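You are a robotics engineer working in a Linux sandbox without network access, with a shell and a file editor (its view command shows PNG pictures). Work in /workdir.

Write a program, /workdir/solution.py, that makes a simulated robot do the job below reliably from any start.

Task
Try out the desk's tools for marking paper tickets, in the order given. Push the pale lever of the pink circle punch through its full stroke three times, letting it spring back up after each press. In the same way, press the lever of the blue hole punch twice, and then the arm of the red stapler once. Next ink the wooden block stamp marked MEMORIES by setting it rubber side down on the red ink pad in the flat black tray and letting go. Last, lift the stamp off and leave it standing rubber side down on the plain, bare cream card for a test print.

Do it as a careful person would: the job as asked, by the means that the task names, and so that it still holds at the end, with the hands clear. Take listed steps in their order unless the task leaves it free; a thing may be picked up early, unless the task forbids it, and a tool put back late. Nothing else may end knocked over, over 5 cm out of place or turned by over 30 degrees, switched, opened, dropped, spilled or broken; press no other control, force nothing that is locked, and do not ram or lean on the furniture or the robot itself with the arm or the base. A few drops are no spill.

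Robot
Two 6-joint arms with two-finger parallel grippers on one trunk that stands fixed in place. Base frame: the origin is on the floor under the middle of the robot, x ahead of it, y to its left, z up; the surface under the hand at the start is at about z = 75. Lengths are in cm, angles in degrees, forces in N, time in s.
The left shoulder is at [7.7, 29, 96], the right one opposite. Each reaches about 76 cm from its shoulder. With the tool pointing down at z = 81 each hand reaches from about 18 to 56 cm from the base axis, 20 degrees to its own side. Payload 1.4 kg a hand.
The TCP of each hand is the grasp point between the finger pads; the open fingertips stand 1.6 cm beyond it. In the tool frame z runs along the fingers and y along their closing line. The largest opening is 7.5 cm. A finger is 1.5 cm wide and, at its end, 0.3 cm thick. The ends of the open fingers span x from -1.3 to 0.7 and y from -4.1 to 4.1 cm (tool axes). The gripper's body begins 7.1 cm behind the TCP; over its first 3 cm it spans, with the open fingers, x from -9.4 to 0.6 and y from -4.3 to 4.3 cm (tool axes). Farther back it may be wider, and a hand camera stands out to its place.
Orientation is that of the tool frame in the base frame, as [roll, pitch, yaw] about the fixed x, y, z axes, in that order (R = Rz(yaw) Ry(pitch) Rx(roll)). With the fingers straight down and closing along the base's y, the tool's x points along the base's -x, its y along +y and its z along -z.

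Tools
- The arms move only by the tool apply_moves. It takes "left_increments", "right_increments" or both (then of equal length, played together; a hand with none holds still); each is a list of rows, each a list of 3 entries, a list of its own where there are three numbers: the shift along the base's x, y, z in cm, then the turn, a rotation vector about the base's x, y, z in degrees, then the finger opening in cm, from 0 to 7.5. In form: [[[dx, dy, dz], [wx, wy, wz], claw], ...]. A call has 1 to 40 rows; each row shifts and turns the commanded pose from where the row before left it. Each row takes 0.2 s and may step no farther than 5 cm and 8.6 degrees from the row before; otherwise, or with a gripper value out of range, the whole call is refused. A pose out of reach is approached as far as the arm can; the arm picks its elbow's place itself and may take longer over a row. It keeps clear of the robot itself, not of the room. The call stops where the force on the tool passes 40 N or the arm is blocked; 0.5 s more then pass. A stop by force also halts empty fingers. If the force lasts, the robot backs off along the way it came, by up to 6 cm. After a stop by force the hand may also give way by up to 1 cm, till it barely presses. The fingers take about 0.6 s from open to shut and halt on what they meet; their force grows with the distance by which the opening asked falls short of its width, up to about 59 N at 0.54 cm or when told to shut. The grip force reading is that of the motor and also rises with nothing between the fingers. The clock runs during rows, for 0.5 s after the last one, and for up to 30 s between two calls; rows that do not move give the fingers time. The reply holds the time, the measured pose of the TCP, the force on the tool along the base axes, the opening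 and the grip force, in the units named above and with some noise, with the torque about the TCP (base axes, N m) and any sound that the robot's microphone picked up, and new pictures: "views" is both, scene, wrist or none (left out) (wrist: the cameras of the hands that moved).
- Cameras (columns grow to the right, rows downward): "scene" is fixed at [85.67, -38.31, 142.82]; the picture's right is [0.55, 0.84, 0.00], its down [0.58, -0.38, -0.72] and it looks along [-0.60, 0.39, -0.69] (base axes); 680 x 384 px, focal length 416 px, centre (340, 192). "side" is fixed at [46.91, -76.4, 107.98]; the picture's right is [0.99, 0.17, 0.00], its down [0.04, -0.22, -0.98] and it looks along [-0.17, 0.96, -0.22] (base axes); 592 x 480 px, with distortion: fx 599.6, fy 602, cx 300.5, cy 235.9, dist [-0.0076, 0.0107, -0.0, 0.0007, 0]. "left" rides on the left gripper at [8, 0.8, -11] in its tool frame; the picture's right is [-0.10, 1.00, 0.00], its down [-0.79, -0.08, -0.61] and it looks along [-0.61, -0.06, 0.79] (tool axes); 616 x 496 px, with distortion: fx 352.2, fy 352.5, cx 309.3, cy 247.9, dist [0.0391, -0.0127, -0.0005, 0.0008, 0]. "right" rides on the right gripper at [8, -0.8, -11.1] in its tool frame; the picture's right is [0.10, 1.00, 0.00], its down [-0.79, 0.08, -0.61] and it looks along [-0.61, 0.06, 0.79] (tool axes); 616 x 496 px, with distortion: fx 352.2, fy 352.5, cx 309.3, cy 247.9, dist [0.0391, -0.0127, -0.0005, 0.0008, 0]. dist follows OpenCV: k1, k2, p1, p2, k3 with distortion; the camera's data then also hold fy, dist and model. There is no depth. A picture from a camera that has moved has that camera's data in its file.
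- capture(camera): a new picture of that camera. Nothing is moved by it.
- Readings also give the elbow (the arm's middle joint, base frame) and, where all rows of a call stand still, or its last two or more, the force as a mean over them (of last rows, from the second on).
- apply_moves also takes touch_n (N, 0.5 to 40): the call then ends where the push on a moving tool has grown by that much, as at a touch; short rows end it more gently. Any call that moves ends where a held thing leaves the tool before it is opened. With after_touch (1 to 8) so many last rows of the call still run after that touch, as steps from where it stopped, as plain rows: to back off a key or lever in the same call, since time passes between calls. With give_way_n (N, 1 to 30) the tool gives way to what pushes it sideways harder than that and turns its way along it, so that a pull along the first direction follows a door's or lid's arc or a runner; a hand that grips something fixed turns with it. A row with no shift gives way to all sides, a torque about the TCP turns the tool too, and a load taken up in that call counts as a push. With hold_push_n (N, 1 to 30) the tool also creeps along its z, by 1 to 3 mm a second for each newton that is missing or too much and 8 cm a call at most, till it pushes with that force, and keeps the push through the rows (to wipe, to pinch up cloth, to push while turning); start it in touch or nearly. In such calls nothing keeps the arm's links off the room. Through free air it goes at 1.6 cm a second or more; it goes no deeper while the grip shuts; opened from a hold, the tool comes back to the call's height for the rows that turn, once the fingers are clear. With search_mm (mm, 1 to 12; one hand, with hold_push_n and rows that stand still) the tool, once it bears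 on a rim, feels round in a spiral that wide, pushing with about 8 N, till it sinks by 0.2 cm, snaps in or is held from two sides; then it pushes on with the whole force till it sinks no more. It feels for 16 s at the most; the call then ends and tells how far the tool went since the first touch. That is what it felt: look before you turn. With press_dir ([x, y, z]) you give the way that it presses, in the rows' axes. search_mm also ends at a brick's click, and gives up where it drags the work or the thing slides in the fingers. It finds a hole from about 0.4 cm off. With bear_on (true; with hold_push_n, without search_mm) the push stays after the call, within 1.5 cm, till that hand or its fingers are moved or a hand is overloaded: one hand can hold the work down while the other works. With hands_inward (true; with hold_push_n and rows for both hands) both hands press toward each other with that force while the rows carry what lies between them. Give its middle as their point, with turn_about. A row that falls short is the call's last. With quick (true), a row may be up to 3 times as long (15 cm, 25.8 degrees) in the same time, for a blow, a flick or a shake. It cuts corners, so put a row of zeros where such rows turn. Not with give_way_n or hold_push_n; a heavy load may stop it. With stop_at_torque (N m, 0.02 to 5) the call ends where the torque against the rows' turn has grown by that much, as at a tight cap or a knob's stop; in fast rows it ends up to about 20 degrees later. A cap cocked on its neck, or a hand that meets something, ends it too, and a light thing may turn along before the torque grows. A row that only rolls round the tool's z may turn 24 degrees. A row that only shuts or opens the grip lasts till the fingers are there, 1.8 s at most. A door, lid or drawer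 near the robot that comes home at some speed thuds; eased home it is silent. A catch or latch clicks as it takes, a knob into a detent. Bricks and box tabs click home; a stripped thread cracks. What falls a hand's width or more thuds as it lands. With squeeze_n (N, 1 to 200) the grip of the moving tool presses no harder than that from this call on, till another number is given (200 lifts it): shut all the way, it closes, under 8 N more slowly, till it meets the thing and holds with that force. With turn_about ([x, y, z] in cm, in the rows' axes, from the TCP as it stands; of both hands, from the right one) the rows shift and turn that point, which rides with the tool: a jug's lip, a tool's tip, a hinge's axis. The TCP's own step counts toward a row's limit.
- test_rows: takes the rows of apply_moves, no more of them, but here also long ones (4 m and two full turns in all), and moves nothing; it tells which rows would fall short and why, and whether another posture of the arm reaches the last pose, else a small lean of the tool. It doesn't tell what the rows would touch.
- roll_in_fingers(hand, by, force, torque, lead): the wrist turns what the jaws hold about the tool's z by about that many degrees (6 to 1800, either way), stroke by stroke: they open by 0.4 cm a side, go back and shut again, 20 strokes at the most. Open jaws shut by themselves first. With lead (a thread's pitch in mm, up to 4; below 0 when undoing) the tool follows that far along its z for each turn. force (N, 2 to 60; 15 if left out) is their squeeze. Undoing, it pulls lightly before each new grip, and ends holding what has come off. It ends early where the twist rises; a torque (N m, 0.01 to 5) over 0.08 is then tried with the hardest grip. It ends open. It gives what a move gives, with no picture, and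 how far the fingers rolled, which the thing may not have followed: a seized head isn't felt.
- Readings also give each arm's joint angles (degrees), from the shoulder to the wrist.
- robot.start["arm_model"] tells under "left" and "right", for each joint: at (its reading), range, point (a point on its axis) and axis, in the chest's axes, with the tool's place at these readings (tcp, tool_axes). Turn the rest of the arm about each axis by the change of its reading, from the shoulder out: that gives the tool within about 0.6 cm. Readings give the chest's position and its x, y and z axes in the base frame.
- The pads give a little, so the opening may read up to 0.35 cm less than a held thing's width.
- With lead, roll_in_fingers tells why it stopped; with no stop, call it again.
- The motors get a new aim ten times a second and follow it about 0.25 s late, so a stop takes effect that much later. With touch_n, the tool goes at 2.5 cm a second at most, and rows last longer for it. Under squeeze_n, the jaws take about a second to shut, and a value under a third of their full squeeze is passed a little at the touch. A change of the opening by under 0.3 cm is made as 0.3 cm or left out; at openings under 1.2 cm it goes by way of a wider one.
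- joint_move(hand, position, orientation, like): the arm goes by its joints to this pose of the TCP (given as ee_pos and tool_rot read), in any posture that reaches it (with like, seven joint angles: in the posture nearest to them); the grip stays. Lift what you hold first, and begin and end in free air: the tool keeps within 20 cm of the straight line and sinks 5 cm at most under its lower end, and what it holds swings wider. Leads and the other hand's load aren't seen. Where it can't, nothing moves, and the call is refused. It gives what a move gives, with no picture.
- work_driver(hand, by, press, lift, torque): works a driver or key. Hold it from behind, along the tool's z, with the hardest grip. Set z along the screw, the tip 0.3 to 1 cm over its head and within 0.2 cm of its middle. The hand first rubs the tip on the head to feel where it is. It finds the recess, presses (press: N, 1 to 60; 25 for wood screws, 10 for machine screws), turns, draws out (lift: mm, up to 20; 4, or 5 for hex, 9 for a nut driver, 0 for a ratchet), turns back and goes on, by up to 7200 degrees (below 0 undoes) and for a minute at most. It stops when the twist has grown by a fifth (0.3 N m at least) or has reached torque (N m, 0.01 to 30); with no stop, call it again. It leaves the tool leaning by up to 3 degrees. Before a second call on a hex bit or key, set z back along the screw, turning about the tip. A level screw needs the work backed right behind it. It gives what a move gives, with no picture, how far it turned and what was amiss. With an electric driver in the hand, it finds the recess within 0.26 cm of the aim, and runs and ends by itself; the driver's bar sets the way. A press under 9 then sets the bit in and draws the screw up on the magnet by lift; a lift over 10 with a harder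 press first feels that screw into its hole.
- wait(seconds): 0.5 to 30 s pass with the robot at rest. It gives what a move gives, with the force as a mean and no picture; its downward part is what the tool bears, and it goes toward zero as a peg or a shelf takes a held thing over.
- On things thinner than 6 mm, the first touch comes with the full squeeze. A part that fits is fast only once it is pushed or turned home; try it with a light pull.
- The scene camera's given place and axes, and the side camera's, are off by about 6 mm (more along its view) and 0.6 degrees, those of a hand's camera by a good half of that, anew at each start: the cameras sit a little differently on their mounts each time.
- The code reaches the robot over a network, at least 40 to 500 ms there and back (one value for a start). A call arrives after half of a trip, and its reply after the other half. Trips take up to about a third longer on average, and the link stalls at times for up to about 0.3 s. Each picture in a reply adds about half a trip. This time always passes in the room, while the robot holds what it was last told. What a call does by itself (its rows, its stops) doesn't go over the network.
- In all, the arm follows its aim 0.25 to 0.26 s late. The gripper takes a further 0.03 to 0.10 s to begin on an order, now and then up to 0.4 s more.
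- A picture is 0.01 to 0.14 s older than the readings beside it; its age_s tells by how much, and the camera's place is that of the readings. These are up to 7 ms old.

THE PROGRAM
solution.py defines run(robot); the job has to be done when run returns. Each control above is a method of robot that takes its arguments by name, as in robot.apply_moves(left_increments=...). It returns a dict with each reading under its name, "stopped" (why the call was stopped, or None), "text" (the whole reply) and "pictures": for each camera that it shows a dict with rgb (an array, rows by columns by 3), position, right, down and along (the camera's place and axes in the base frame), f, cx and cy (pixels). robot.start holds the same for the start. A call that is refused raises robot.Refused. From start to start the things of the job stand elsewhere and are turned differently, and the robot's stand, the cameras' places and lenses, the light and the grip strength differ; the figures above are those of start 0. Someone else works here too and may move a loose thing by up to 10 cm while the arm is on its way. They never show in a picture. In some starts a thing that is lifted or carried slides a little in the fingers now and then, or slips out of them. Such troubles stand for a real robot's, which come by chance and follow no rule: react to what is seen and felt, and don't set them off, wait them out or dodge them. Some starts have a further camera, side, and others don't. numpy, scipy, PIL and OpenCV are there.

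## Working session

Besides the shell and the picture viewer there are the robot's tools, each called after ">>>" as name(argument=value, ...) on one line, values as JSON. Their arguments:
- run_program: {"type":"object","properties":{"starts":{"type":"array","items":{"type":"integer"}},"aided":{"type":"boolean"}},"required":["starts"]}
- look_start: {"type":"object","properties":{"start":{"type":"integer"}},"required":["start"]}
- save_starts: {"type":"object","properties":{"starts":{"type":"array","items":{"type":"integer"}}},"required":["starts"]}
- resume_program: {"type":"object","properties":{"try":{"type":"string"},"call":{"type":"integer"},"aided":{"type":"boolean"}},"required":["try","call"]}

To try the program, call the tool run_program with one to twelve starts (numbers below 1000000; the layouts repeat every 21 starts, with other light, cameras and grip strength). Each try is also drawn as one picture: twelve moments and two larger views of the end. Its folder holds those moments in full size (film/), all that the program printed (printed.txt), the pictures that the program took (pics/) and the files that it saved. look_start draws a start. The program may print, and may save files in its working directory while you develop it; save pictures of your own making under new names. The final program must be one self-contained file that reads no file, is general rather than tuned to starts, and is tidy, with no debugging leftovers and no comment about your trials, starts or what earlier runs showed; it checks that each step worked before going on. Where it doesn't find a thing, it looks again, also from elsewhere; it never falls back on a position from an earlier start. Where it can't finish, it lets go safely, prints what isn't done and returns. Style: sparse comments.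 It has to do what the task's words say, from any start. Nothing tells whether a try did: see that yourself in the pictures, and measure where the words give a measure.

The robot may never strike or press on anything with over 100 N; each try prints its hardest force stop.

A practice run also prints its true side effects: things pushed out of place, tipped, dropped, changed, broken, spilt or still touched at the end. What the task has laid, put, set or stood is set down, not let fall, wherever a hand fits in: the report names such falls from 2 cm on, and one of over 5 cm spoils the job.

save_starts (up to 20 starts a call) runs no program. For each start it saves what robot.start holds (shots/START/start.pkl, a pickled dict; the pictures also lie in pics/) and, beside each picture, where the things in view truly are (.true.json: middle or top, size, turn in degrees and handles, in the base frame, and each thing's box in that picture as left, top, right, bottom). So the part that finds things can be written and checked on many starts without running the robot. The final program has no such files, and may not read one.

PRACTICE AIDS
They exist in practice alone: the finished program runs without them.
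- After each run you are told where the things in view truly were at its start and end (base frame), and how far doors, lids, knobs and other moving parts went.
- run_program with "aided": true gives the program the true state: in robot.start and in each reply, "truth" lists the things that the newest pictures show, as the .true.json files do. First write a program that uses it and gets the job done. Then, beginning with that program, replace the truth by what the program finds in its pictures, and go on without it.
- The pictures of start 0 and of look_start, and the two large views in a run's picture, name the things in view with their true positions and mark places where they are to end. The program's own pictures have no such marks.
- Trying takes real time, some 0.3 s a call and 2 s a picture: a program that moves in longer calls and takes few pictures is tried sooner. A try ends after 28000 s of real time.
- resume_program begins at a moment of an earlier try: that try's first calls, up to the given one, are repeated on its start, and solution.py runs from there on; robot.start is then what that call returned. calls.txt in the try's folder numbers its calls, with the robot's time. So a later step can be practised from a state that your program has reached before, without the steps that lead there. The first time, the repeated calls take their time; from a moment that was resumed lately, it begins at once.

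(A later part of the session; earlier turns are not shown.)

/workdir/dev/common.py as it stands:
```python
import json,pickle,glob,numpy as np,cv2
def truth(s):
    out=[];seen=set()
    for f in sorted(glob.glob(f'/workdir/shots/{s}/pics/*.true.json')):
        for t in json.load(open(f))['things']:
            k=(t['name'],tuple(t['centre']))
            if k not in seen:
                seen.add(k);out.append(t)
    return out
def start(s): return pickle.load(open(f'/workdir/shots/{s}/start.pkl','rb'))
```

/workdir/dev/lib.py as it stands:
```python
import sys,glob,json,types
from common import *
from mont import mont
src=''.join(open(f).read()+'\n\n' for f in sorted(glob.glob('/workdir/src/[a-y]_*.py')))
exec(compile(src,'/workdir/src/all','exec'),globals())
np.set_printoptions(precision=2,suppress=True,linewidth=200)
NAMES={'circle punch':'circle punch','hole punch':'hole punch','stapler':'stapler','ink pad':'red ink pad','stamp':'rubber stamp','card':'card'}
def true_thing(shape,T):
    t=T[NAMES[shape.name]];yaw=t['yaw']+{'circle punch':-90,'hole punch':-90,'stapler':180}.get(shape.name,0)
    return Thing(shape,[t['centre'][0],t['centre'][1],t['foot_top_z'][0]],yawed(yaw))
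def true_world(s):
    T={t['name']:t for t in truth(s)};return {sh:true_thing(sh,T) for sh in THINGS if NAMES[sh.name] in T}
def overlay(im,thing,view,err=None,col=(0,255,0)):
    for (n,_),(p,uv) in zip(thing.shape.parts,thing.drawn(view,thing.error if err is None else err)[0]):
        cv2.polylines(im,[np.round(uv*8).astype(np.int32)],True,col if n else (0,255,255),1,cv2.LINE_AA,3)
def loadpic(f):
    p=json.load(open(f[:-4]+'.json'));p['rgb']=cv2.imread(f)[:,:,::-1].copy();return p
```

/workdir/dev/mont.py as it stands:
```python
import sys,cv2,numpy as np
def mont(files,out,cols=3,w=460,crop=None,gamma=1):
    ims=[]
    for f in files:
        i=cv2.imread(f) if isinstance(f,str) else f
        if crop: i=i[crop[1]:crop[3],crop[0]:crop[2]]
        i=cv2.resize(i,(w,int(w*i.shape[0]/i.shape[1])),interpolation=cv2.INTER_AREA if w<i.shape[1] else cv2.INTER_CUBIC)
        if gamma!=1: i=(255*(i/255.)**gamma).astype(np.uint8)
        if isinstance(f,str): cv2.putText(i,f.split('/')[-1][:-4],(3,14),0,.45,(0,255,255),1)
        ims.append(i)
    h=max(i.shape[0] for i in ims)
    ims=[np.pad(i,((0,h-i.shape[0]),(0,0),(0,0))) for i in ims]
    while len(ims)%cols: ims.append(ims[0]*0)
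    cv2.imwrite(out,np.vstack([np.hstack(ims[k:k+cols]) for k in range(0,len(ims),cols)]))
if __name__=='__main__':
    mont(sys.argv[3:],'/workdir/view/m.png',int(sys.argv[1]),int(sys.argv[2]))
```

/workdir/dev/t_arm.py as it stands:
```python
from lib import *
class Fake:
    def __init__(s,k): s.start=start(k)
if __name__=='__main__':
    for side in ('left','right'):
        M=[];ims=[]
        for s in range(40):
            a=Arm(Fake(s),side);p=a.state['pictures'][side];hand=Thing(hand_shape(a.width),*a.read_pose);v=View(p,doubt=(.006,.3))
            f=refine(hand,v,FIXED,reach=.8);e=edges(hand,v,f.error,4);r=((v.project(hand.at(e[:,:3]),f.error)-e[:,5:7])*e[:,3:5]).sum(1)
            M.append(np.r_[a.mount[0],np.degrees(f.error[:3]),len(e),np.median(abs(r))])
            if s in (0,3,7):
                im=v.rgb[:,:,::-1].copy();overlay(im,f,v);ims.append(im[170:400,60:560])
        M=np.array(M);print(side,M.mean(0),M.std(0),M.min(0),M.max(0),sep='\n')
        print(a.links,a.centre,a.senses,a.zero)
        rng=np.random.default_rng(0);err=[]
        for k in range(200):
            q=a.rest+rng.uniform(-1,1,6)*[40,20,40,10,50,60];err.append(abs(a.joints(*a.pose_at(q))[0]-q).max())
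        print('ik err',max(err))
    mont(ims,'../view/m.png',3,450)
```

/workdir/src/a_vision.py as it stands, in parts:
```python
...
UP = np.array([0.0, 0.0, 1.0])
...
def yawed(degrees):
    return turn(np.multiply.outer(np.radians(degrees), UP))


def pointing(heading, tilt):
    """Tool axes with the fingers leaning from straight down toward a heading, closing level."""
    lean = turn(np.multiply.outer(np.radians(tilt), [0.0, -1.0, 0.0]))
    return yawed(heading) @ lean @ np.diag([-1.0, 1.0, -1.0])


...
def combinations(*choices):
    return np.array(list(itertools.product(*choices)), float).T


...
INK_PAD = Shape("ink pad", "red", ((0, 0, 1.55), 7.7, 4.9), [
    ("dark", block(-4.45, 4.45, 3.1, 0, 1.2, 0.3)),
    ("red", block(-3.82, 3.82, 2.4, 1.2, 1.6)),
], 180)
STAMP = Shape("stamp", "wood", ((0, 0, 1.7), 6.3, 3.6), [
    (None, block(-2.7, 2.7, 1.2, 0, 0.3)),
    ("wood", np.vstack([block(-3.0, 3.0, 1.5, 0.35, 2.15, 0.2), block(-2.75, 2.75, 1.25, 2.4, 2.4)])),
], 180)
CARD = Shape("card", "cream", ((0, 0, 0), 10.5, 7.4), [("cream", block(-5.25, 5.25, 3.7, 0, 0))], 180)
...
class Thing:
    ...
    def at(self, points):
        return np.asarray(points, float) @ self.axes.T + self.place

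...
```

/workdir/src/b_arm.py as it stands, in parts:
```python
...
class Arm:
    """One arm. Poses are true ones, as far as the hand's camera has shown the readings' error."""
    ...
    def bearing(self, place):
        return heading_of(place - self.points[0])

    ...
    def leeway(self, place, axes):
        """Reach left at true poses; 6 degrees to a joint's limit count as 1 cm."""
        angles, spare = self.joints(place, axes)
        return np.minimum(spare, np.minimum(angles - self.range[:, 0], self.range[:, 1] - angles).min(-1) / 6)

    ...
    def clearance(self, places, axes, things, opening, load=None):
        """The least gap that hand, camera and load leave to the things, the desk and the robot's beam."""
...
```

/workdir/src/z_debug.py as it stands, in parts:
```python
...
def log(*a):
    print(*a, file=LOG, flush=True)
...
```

```bash
cd /workdir; cat > dev/lg.sh <<'EOF'
#!/bin/bash
# lg.sh run_dir [from-pattern]: the log's summary lines from the first grip on
sed -n "/${2:-GRIP}/,\$p" /workdir/runs/$1/log.txt | grep -v "^  #\|^   off" | sed 's/ tries.*//; s/  */ /g; s/\[ /[/g' | cut -c1-${3:-150}
EOF
chmod +x dev/lg.sh; for s in 15 6; do echo == $s; dev/lg.sh 010_start$s GRIP 130 | tail -22; done; grep -h "set_down" runs/010_start15/log.txt | tail -16 | cut -c1-130 | awk 'NR%2==0'; echo;  grep -h "set_down" runs/010_start6/log.txt | tail -16 | cut -c1-130| awk 'NR%2==0'
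```

```text
== 15
FIT 13 sight ink pad score 0.94 at [52.33 24.66 75. ] yaw 103.5 err [2.24 -3.4 -0.01] [-0. 0. -0.39]
FIT 14 sight ink pad score 0.94 at [51.22 24.97 75. ] yaw 103.3 err [0.44 -0.06 0. ] [0. -0. 0.26]
FIT 15 hold stamp score 0.83 at [51.87 24.7 80.48] yaw 103.7 err [-0. 0. -0.] [-0. -0. 0.]
 hand in stamp [0.15 -0.02 2.23] head 180 tilt -1
DOWN miss -0.09 head -77 tilt -1 room [5.9] leeway 3.9
GRIP 0.5s cost 1.38 left [1.5 -0. 2.1] head -77 tilt 55 3.0
FIT 16 sight stamp score 0.93 at [51.33 24.32 76.6 ] yaw 103.8 err [-3.87 3.56 0.03] [0. 0. 0.29]
GRIP 0.6s cost 1.32 left [1.5 -0. 2.1] head -76 tilt 55 3.0
FIT 17 sight stamp score 0.88 at [51.96 24.86 76.6 ] yaw 103.5 err [0.19 1.21 -0. ] [-0. -0. -0.04]
FIT 18 hold stamp score 0.98 at [51.55 24.96 79.53] yaw 103.8 err [0. -0. -0.] [0. 0. -0.]
 hand in stamp [1.42 -0.03 1.92] head 180 tilt 57
FIT 19 sight card score 0.96 at [61.85 -10.21 75. ] yaw -5.4 err [2.04 0.04 0.02] [0. 0. -0.89]
FIT 20 sight card score 0.97 at [62.37 -9.96 75. ] yaw -4.6 err [0.2 0.21 -0. ] [0. 0. -0.29]
FIT 21 hold stamp score 0.98 at [63.15 -9.75 78.06] yaw 137.0 err [0. -0. 0.] [-0. -0. 0.]
 hand in stamp [1.38 -0.01 1.94] head 180 tilt 58
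DOWN miss 2.40 head 2 tilt 63 room [-2.27] leeway 0.2
SURVEY 2.5s circle punch [48.06 -12.96 75. ] -175 0.79; hole punch [49.02 -27.45 75. ] 180 0.86; stapler [46.48 4.11 75. ] 85 0.85
GRIP 0.1s cost 2.20 left [-0. 0.7 2.1] head -4 tilt 55 6.0
FIT 22 sight stamp score 0.01 at [71.5 10.16 75. ] yaw 77.8 err [-2.26 2.81 0.03] [0.01 0. -0.95]
SURVEY 1.7s circle punch [48.06 -12.95 75. ] -175 0.80; hole punch [49.02 -27.45 75. ] 180 0.86; stapler [46.48 4.11 75. ] 85 0.85
GRIP 0.1s cost 2.20 left [-0. 0.7 2.1] head -4 tilt 55 6.0
FIT 23 sight stamp score 0.08 at [74.6 8.26 75. ] yaw 11.7 err [-0.01 0.96 0.21] [-0.01 0.01 -0.07]
== 6
FIT 16 sight ink pad score 0.93 at [49.5 42.77 75. ] yaw 90.8 err [1.61 -0.24 -0. ] [-0. -0. -0.02]
FIT 17 sight ink pad score 0.93 at [49.25 42.77 75. ] yaw 91.1 err [1.29 0.64 -0. ] [0. -0. 0.23]
FIT 18 hold stamp score 0.85 at [49.65 42.77 80.44] yaw 90.9 err [-0. 0. -0.] [-0. -0. 0.]
 hand in stamp [-0.25 0.06 1.92] head -0 tilt -1
DOWN miss 0.26 head 90 tilt -1 room [8.23] leeway 4.7
GRIP 0.7s cost 0.79 left [0. 0. 2.1] head 91 tilt 50 3.0
FIT 19 sight stamp score 0.97 at [49.57 43.62 76.6 ] yaw 90.3 err [-2.82 -0.79 -0. ] [0. -0. -0.19]
GRIP 0.7s cost 0.87 left [0. 0. 2.1] head 90 tilt 50 3.0
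FIT 20 sight stamp score 0.94 at [49.7 42.32 76.6 ] yaw 90.1 err [0.32 -0.84 -0. ] [-0. 0. 0.1]
FIT 21 hold stamp score 0.94 at [49.57 42.62 79.64] yaw 90.4 err [-0. 0. -0.] [-0. 0. -0.]
 hand in stamp [0.07 0.04 1.53] head -1 tilt 49
FIT 22 sight card score 0.97 at [62.83 -6.75 75. ] yaw 82.7 err [0.15 1.68 0. ] [-0. 0. -0.22]
FIT 23 sight card score 0.94 at [62.61 -6.38 75. ] yaw 82.9 err [-0.32 0.22 -0. ] [-0. 0. 0.04]
FIT 24 hold stamp score 0.98 at [62.43 -5.11 78.82] yaw -44.7 err [0. -0. -0.] [0. 0. 0.]
 hand in stamp [-0.03 0.04 1.62] head -1 tilt 50
DOWN miss 0.21 head -45 tilt 56 room [-0.58] leeway 1.2
SURVEY 2.8s circle punch [47.96 -0.6 75. ] 175 0.83; hole punch [48.7 -16.98 75. ] 178 0.88; stapler [46.73 14.75 75. ] 89 0.88; i
GRIP 0.1s cost 1.87 left [-0. 0.7 2.1] head -4 tilt 55 6.0
FIT 25 sight stamp score 0.32 at [73.77 16.45 75. ] yaw 137.3 err [1.84 -0.8 -0.16] [-0. -0. 0.15]
SURVEY 2.0s circle punch [47.96 -0.59 75. ] 175 0.83; hole punch [48.7 -16.98 75. ] 178 0.88; stapler [46.73 14.74 75. ] 89 0.88; 
GRIP 0.1s cost 1.88 left [0. 0.7 2.1] head -4 tilt 55 6.0
FIT 26 sight stamp score 0.31 at [73.53 16.41 75. ] yaw 137.9 err [1.14 -0.62 -0.14] [-0. -0. 0.08]
  #192 t290 lower<lower<set_down l 3 [ 0.   0.  -0.4] p [61.66, -8.91, 79.4] F [-5.67, 6.94, 4.48] w 2.92 stops so far: 1, the har
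  #194 t292 lower<lower<set_down l 3 [ 0.   0.  -0.4] p [61.65, -8.96, 79.4] F [-7.54, 8.24, 6.74] w 2.92 stops so far: 1, the har
  #196 t294 lower<lower<set_down l 3 [ 0.   0.  -0.4] p [62.06, -9.41, 79.73] F [-1.28, 1.79, 6.56] w 2.92 stops so far: 1, the ha
  #198 t297 lower<lower<set_down l 3 [ 0.   0.  -0.4] p [62.42, -9.8, 79.96] F [0.27, 0.23, 8.52] w 2.92 stops so far: 1, the hard
  #200 t299 lower<lower<set_down l 3 [ 0.   0.  -0.4] p [62.39, -9.86, 79.89] F [-5.87, 6.2, 11.4] w 2.92 stops so far: 1, the har
  #202 t302 lower<lower<set_down l 3 [ 0.   0.  -0.4] p [62.62, -10.21, 80.0] F [-6.51, 6.67, 13.49] w 2.9 stops so far: 1, the ha
  #204 t304 lower<lower<set_down l 3 [ 0.   0.  -0.4] p [62.76, -10.35, 80.07] F [-5.55, 6.03, 15.03] w 2.9 stops so far: 1, the h
  #206 t306 lower<lower<set_down l 3 [ 0.   0.  -0.4] p [63.23, -10.91, 80.48] F [-5.38, 5.2, 15.72] w 2.9 stops so far: 1, the ha

  #220 t367 lower<lower<set_down l 3 [ 0.   0.  -0.4] p [63.19, -5.25, 77.43] F [-2.17, 1.49, 0.72] w 2.9 
  #222 t370 lower<lower<set_down l 3 [ 0.   0.  -0.4] p [63.33, -5.32, 77.32] F [-5.06, 3.0, 1.84] w 2.9 
  #224 t372 lower<lower<set_down l 3 [ 0.   0.  -0.4] p [63.37, -5.39, 76.63] F [-9.18, 5.62, 2.83] w 2.9 
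  #226 t375 lower<lower<set_down l 3 [ 0.   0.  -0.4] p [63.76, -5.65, 76.67] F [-6.35, 3.9, 3.45] w 2.9 
  #228 t377 lower<lower<set_down l 3 [ 0.   0.  -0.4] p [64.08, -5.82, 76.67] F [-5.55, 3.26, 4.44] w 2.9 
  #230 t380 lower<lower<set_down l 3 [ 0.   0.  -0.4] p [64.52, -6.08, 76.73] F [-2.88, 1.82, 5.34] w 2.9 
  #232 t382 lower<lower<set_down l 3 [ 0.   0.  -0.4] p [64.84, -6.28, 76.75] F [-7.96, 5.03, 6.81] w 2.9 
  #234 t384 lower<lower<set_down l 3 [ 0.   0.  -0.4] p [65.16, -6.49, 76.78] F [-7.97, 4.72, 7.82] w 2.9 
```

```bash
cd /workdir; n=$(grep -n "FIT 19" runs/010_start15/log.txt | cut -d: -f1); sed -n "$((n-4)),$((n+20))p" runs/010_start15/log.txt | sed 's/stops so far.*//' | cut -c1-140; ls runs/010_start15/film | tr '\n' ' '; cd dev; python3 mont.py 3 440 ../runs/010_start15/fit19.jpg ../runs/010_start15/fit20.jpg ../runs/010_start6/fit23.jpg
```

```text
    hand in stamp [ 1.42 -0.03  1.92] head 180 tilt 57
  #178 t274 travel<look_from_afar<put l 17 [  5.14 -26.69   2.59] p [57.1, 0.25, 85.42] F [2.2, -0.1, -0.6] w 2.92 
  #179 t275 steer<travel<look_from_afar l 3 [-0.2  -0.15 -1.35] p [57.13, 0.18, 84.16] F [-4.6, 2.1, 0.6] w 2.92 
  #181 t0 capture<view<sight left   p None F None w None 
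FIT 19 sight card score 0.96 at [ 61.85 -10.21  75.  ] yaw -5.4 err [2.04 0.04 0.02] [ 0.    0.   -0.89] tries 1
   off [ 0.18 -0.13 -0.86] [0.05 2.3  0.09] change 1.0278144991378177
  #182 t278 travel<close_in<put l 8 [ 4.68 -8.93  1.5 ] p [61.57, -8.71, 85.38] F [-6.4, 4.3, 0.5] w 2.92 
  #183 t280 steer<travel<close_in l 5 [ 0.24 -0.04 -4.1 ] p [62.04, -8.88, 81.76] F [-2.2, 1.7, 2.2] w 2.92 
  #184 t281 steer<travel<close_in l 2 [-0.23  0.13 -0.48] p [61.86, -8.82, 81.19] F [0.0, -0.5, 0.5] w 2.92 
  #186 t0 capture<view<sight left   p None F None w None 
FIT 20 sight card score 0.97 at [62.37 -9.96 75.  ] yaw -4.6 err [ 0.2   0.21 -0.  ] [ 0.    0.   -0.29] tries 1
   off [ 0.32  0.01 -1.15] [0.25 2.51 0.09] change 0.3591648802337738
  #188 t0 capture<view<check_hold left   p None F None w None 
FIT 21 hold stamp score 0.98 at [63.15 -9.75 78.06] yaw 137.0 err [ 0. -0.  0.] [-0. -0.  0.] tries 1
    hand in stamp [ 1.38 -0.01  1.94] head 180 tilt 58
  #189 t286 steer<put<stand_stamp l 9 [-0.32 -0.12 -1.78] p [61.76, -8.65, 79.37] F [-11.5, 12.0, 2.9] w 2.92 
  #190 t287 steer<put<stand_stamp l 2 [-0.24 -0.29  0.01] p [61.68, -8.92, 79.5] F [10.0, -6.9, 0.8] w 2.92 
  #191 t289 lower<lower<set_down l 3 [ 0.   0.  -0.4] p [61.66, -8.93, 79.44] F [3.16, -0.94, 2.97] w 2.92 
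  #192 t290 lower<lower<set_down l 3 [ 0.   0.  -0.4] p [61.66, -8.91, 79.4] F [-5.67, 6.94, 4.48] w 2.92 
  #193 t291 lower<lower<set_down l 3 [ 0.   0.  -0.4] p [61.62, -8.92, 79.39] F [-6.0, 6.93, 5.82] w 2.92 
  #194 t292 lower<lower<set_down l 3 [ 0.   0.  -0.4] p [61.65, -8.96, 79.4] F [-7.54, 8.24, 6.74] w 2.92 
  #195 t293 lower<lower<set_down l 3 [ 0.   0.  -0.4] p [61.71, -8.99, 79.38] F [-6.45, 6.46, 7.66] w 2.92 
  #196 t294 lower<lower<set_down l 3 [ 0.   0.  -0.4] p [62.06, -9.41, 79.73] F [-1.28, 1.79, 6.56] w 2.92 
  #197 t296 lower<lower<set_down l 3 [ 0.   0.  -0.4] p [62.11, -9.47, 79.71] F [-7.97, 7.91, 9.18] w 2.92 
  #198 t297 lower<lower<set_down l 3 [ 0.   0.  -0.4] p [62.42, -9.8, 79.96] F [0.27, 0.23, 8.52] w 2.92 
00_0s.png 01_20s.png 02_39s.png 03_63s.png 04_86s.png 05_111s.png 06_131s.png 07_168s.png 08_211s.png 09_266s.png 10_315s.png 11_355s.png 
```

View /workdir/view/m.png

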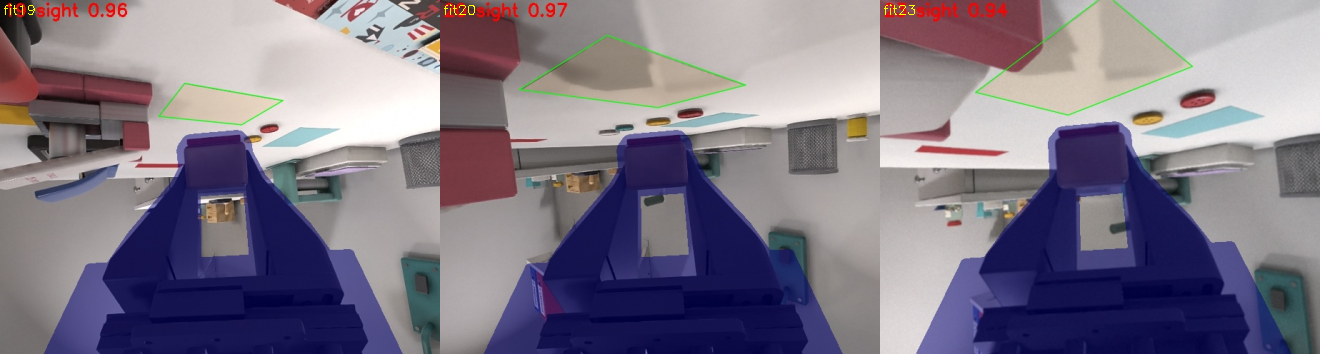

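```bash
cd /workdir/dev; cat > t_feas.py <<'EOF'
from lib import *
from t_arm import Fake
def one(s):
    W=true_world(s);card=W[CARD];out=[]
    for side in ('left','right'):
        a=Arm(Fake(s),side)
        obst=[t for sh,t in W.items() if sh not in (CARD,STAMP,INK_PAD)]
        h,dx,dy=combinations(np.arange(-55,56,4),np.arange(-2.5,2.6,.5),np.arange(-2.5,2.6,.5))
        h=h+a.bearing(card.place)
        res=[]
        for kind in (0,1):
          best=(-9,)
          rel=np.radians(h-card.yaw+90*kind);c,sn=abs(np.cos(rel)),abs(np.sin(rel))
          rim=np.minimum(5.25-abs(dx)-2.7*c-1.2*sn,3.7-abs(dy)-2.7*sn-1.2*c)
          g=rim>0.7;hh=h[g];spot=card.at(np.c_[dx,dy,0*dx])[g]
          for t in (30,35,40,45,50):
            tcp=spot-yawed(hh)[:,:,0]*(2.0,.7)[kind]+UP*2.3;ax=pointing(hh,t)
            lee=a.leeway(tcp,ax);ok=lee>-1
            if not ok.any(): continue
            cl=a.clearance(tcp[ok],ax[ok],obst,4.5+3*kind)
            m=np.minimum(cl,lee[ok]+1);k=np.argmax(m)
            if m[k]>best[0]: best=(m[k],t,hh[ok][k],cl[k],lee[ok][k])
          res.append('w%d '%(3+3*kind)+('none' if len(best)==1 else '%.1f t%d h%.0f cl %.1f lee %.1f'%best))
        out.append(side[0]+' '+', '.join(res))
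    return '%2d '%s+' | '.join(out)
if __name__=='__main__':
    from multiprocessing import Pool
    print('\n'.join(Pool(2).map(one,[0,2,3,5,6,9,12,14,15,17,18,20])))
EOF
OMP_NUM_THREADS=1 python3 t_feas.py; for s in 12 20 1; do echo == $s; ./lg.sh 010_start$s GRIP 120 | head -12; done
```

```text
 0 l w3 2.1 t50 h-77 cl 2.1 lee 1.1, w6 1.6 t40 h-45 cl 1.6 lee 0.7 | r w3 5.0 t35 h74 cl 5.0 lee 4.2, w6 3.6 t30 h-2 cl 3.6 lee 5.4
 2 l w3 1.1 t50 h-65 cl 1.3 lee 0.1, w6 0.8 t50 h-65 cl 0.8 lee 0.1 | r w3 4.9 t30 h66 cl 4.9 lee 4.9, w6 4.4 t30 h54 cl 4.4 lee 5.3
 3 l w3 2.5 t45 h-62 cl 2.5 lee 1.5, w6 1.7 t50 h-70 cl 1.9 lee 0.7 | r w3 2.5 t45 h70 cl 2.5 lee 1.8, w6 1.6 t35 h22 cl 1.6 lee 1.5
 5 l w3 0.6 t45 h-39 cl 0.6 lee -0.2, w6 0.6 t45 h-35 cl 0.6 lee -0.2 | r w3 3.4 t45 h68 cl 3.4 lee 2.9, w6 3.4 t35 h-4 cl 3.4 lee 2.9
 6 l w3 1.1 t40 h-39 cl 1.1 lee 0.3, w6 1.1 t45 h-39 cl 1.1 lee 0.8 | r w3 2.9 t40 h72 cl 2.9 lee 2.0, w6 3.2 t40 h-8 cl 3.2 lee 2.3
 9 l w3 2.6 t45 h-51 cl 2.8 lee 1.6, w6 1.9 t50 h-63 cl 1.9 lee 1.7 | r w3 2.6 t45 h59 cl 2.6 lee 2.4, w6 2.6 t40 h39 cl 2.6 lee 1.9
12 l w3 2.8 t45 h-23 cl 2.8 lee 2.4, w6 2.7 t45 h-31 cl 2.7 lee 2.0 | r w3 5.9 t30 h53 cl 5.9 lee 9.3, w6 5.5 t30 h69 cl 5.5 lee 6.9
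14 l w3 2.8 t45 h-78 cl 2.8 lee 2.6, w6 1.7 t50 h-90 cl 1.7 lee 0.8 | r w3 3.8 t40 h79 cl 3.8 lee 3.9, w6 1.9 t30 h19 cl 1.9 lee 4.6
15 l w3 1.2 t50 h-62 cl 1.2 lee 0.2, w6 0.4 t50 h-30 cl 0.4 lee -0.4 | r w3 2.5 t45 h65 cl 2.5 lee 2.0, w6 2.4 t35 h25 cl 2.4 lee 2.1
17 l w3 2.0 t50 h-85 cl 2.0 lee 1.1, w6 1.8 t50 h-29 cl 1.8 lee 1.2 | r w3 4.6 t40 h69 cl 4.6 lee 4.4, w6 2.9 t30 h17 cl 2.9 lee 5.6
18 l w3 2.1 t50 h-69 cl 2.1 lee 1.3, w6 2.1 t50 h-29 cl 2.1 lee 1.4 | r w3 5.4 t35 h63 cl 5.4 lee 4.4, w6 4.5 t40 h67 cl 4.5 lee 4.2
20 l w3 2.0 t50 h-46 cl 2.0 lee 1.1, w6 2.0 t50 h-34 cl 2.0 lee 1.1 | r w3 2.7 t45 h33 cl 2.7 lee 1.8, w6 1.9 t50 h37 cl 1.9 lee 2.0
== 12
GRIP 0.2s cost 0.98 left [0. 0.7 2.1] head -2 tilt 10 6.0
FIT 10 sight stamp score 0.97 at [30.38 13.96 75. ] yaw 81.8 err [1.51 -0.51 0.02] [-0. 0. 0.27]
GRIP 0.1s cost 1.09 left [0. 0.7 2.1] head -8 tilt 15 6.0
FIT 11 sight stamp score 0.95 at [29.77 14.14 75. ] yaw 82.9 err [-1.77 2.68 0. ] [0. -0. 0.1]
FIT 12 hold stamp score 0.81 at [29.67 14.36 77.18] yaw 83.4 err [-0. -0. -0.] [0. -0. 0.]
 hand in stamp [0.04 0.69 2.14] head -91 tilt 15
FIT 13 sight ink pad score 0.92 at [33. 35.46 75. ] yaw 17.7 err [0.36 -1.76 -0. ] [0. -0.01 0.18]
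FIT 14 sight ink pad score 0.95 at [32.98 34.7 75. ] yaw 17.2 err [3.76 0.54 0. ] [0. -0. 0.15]
FIT 15 hold stamp score 0.98 at [33.2 34.13 80.45] yaw 17.0 err [-0. -0. 0.] [-0. 0. 0.]
 hand in stamp [-0.01 0.73 2.2 ] head -90 tilt 16
DOWN miss 0.09 head -73 tilt 16 room [7.99] leeway 4.9
GRIP 0.5s cost 0.64 left [0. 0. 2.1] head 17 tilt 45 3.0
== 20
GRIP 0.2s cost 0.51 left [0. -0. 2.1] head -20 tilt 25 6.0
FIT 10 sight stamp score 0.95 at [40.88 18.61 75. ] yaw 71.5 err [1.91 0.86 -0.01] [0. -0. 0.39]
GRIP 0.2s cost 0.52 left [-0. 0. 2.1] head -19 tilt 30 6.0
FIT 11 sight stamp score 0.81 at [41.1 18.28 75. ] yaw 70.1 err [1.52 0.42 0. ] [-0. 0. -0.03]
FIT 12 hold stamp score 0.60 at [40.91 18.64 76.88] yaw 70.4 err [0. 0. -0.] [-0. 0. 0.]
 hand in stamp [0.07 0.13 2.95] head -91 tilt 31
FIT 13 sight ink pad score 0.93 at [45.51 37.36 75. ] yaw 22.8 err [-4.48 -2.44 -0. ] [-0. -0. -0.15]
FIT 14 sight ink pad score 0.93 at [45. 37.18 75. ] yaw 22.7 err [0.73 0.51 -0. ] [0. 0. 0.19]
FIT 15 hold stamp score 0.95 at [45.78 37.6 81.47] yaw 22.8 err [-0. -0. 0.] [-0. 0. -0.]
 hand in stamp [0.03 0.27 2.02] head -91 tilt 32
DOWN miss 0.19 head -68 tilt 32 room [7.23] leeway 5.3
GRIP 0.5s cost 0.79 left [-2.1 -0. 2.1] head 23 tilt 50 3.0
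== 1
GRIP 0.0s cost 0.35 left [0. -0. 2.1] head 65 tilt 0 3.0
FIT 10 sight stamp score 0.96 at [23.06 32.51 75. ] yaw 66.6 err [1.02 -0.49 0. ] [-0. -0.01 0.51]
GRIP 0.1s cost 0.35 left [0. 0. 2.1] head 67 tilt -0 3.0
FIT 11 sight stamp score 0.95 at [26.8 33.11 75. ] yaw 64.7 err [-1.75 3.44 -0. ] [0. 0. -0.1]
SURVEY 2.0s circle punch [38.02 -3.88 75. ] 177 0.85; hole punch [39.22 -21.34 75. ] 179 0.94; stapler [37.16 10.84 75. 
GRIP 0.1s cost 0.14 left [-0. -0. 2.1] head 65 tilt -0 3.0
FIT 12 sight stamp score 0.97 at [27.45 34.18 75. ] yaw 65.6 err [3.27 -0.86 0.01] [-0. -0. -0.21]
GRIP 0.1s cost 0.14 left [-0. -0. 2.1] head 66 tilt -0 3.0
FIT 13 sight stamp score 0.96 at [26.64 33.21 75. ] yaw 65.3 err [0.78 1.57 0. ] [0. 0. 0.18]
FIT 14 hold stamp score 0.72 at [26.56 33.16 77.45] yaw 65.9 err [0. 0. -0.] [-0. 0. 0.]
 hand in stamp [0.59 0.06 2. ] head -1 tilt -9
FIT 15 sight ink pad score 0.94 at [40.01 25.41 75. ] yaw 158.7 err [-2.66 0.3 -0. ] [0. 0. 0.22]
```

```bash
cd /workdir; dev/lg.sh 010_start20 "DOWN" 120 | sed -n 3,10p; echo; dev/lg.sh 010_start12 "DOWN" 120 | sed -n 3,12p;  n=$(grep -n "SURVEY" runs/010_start12/log.txt | sed -n 2p | cut -d: -f1); sed -n "$((n-9)),$((n-1))p" runs/010_start12/log.txt | cut -c1-200; dev/lg.sh 010_start6 GRIP 120 | head -4;  grep -h "passed its limit" runs/010_start*/log.txt -B1 | cut -c1-130; cd dev; python3 mont.py 4 330 ../runs/010_start20/fit1[2789].jpg
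```

```text
FIT 16 sight stamp score 0.66 at [45.87 37.4 76.6 ] yaw 21.3 err [1.06 1.76 0.01] [-0. -0. 0.24]
GRIP 0.5s cost 0.77 left [-2.1 -0. 2.1] head 21 tilt 50 3.0
FIT 17 sight stamp score 0.67 at [44.11 37.41 76.6 ] yaw 25.7 err [-3.64 8.5 0.03] [0.01 -0. -0.42]
FIT 18 sight stamp score 0.57 at [48.33 38.67 76.6 ] yaw 33.4 err [6.8 -13.48 0.08] [-0.02 -0.01 0.69]
FIT 19 sight stamp score 0.66 at [42.69 36.27 76.6 ] yaw 22.3 err [-2.21 5.37 0.04] [0.01 0.01 -0.42]
SURVEY 2.2s circle punch [47.6 -5.36 75. ] -179 0.88; hole punch [48.83 -22.24 75. ] 180 0.87; stapler [46.7 9.62 75. ] 
GRIP 0.5s cost 0.69 left [-2.1 0. 2.1] head 20 tilt 50 3.0
FIT 20 sight stamp score 0.68 at [44.74 37.15 75. ] yaw 23.6 err [-2.74 8.2 0.07] [0.02 0.01 -0.62]

FIT 16 sight stamp score 0.94 at [34.17 34.73 76.6 ] yaw 16.5 err [-1.98 0.6 -0. ] [-0. -0. 0.06]
GRIP 0.4s cost 0.75 left [-0. -0. 2.1] head 16 tilt 45 3.0
FIT 17 sight stamp score 0.96 at [33.46 34.54 76.6 ] yaw 16.8 err [-0.49 -0.76 -0. ] [0. 0. -0.29]
FIT 18 hold stamp score 0.94 at [32.95 34.3 78.67] yaw 16.7 err [0. -0. -0.] [-0. 0. 0.]
 hand in stamp [-0.1 0.05 2.41] head -0 tilt 54
FIT 19 sight card score 0.96 at [53.18 -18.75 75. ] yaw 68.7 err [0.79 0.69 0.01] [0. 0.01 -0.35]
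FIT 20 sight card score 0.98 at [53.53 -17.07 75. ] yaw 69.5 err [0.38 0.22 -0. ] [0. 0. -0.34]
FIT 21 hold stamp score 0.94 at [53.76 -16.9 78.46] yaw -28.7 err [-0. 0. 0.] [-0. -0. 0.]
 hand in stamp [-0.08 0.06 2.44] head -0 tilt 54
SURVEY 2.8s circle punch [37.07 -0.29 75. ] 178 0.80; hole punch [38.29 -17.42 75. ] 180 0.91; stapler [36.13 14.1 75. ]
FIT 21 hold stamp score 0.94 at [ 53.76 -16.9   78.46] yaw -28.7 err [-0.  0.  0.] [-0. -0.  0.] tries 1
    hand in stamp [-0.08  0.06  2.44] head -0 tilt 54
  #174 t281 steer<put<stand_stamp l 3 [-0.22  0.   -2.16] p [54.4, -16.86, 79.66] F [-0.3, 0.5, 1.5] w 2.91 
  #175 t282 steer<put<stand_stamp l 2 [-0.19  0.07 -0.19] p [54.24, -16.74, 79.15] F [2.4, -1.6, 1.1] w 2.91 
  #176 t283 steer<put<stand_stamp l 2 [-0.03 -0.05  0.32] p [54.01, -16.63, 78.65] F [1.0, -2.3, -0.1] w 2.91 
  #177 t284 steer<put<stand_stamp l 2 [ 0.2  -0.16  0.82] p [53.97, -16.54, 78.53] F [-1.2, 1.9, -1.4] w 2.91 
  #178 t292 travel<park l 40 [-18.24  48.53  20.2 ] p [36.23, 31.51, 99.82] F [5.1, -0.8, 3.2] w 2.91 
  #179 t294 travel<park l 6 [-7.03  2.55  0.  ] p [29.13, 33.99, 99.77] F [2.2, 0.4, 0.9] w 2.91 
  #180 t0 fixed_views<survey scene   p None F None w None 
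GRIP 0.2s cost 0.14 left [0. -0. 2.1] head -57 tilt -0 3.0
FIT 11 sight stamp score 0.97 at [30.63 38.05 75. ] yaw 123.9 err [-0.8 -1.7 0. ] [-0. 0. 0.63]
GRIP 0.2s cost 0.14 left [0. -0. 2.1] head -56 tilt -0 3.0
FIT 12 sight stamp score 0.98 at [35.4 46.82 75. ] yaw 106.2 err [3.22 1.02 -0. ] [-0. -0. -0.03]
  #21 t36 lower<lower<stroke r 9 [ 0.  0. -1.] p [35.43, -4.55, 82.09] F [-1.92, -1.46, 17.34] w 0.0 
  #22 t37 lower<lower<stroke r 7 [ 0.   0.  -0.7] p [35.42, -4.45, 82.49] F [2.6, 1.0, 3.5] w 0.0 heard: thud stops so far: 1, the
--
  #24 t41 lower<lower<stroke r 9 [ 0.  0. -1.] p [45.53, -10.28, 81.89] F [-1.98, -0.59, 16.14] w 0.0 
  #25 t43 lower<lower<stroke r 7 [ 0.   0.  -0.7] p [45.5, -10.17, 82.17] F [2.37, 0.41, 23.47] w 0.0 heard: thud stops so far: 1,
```

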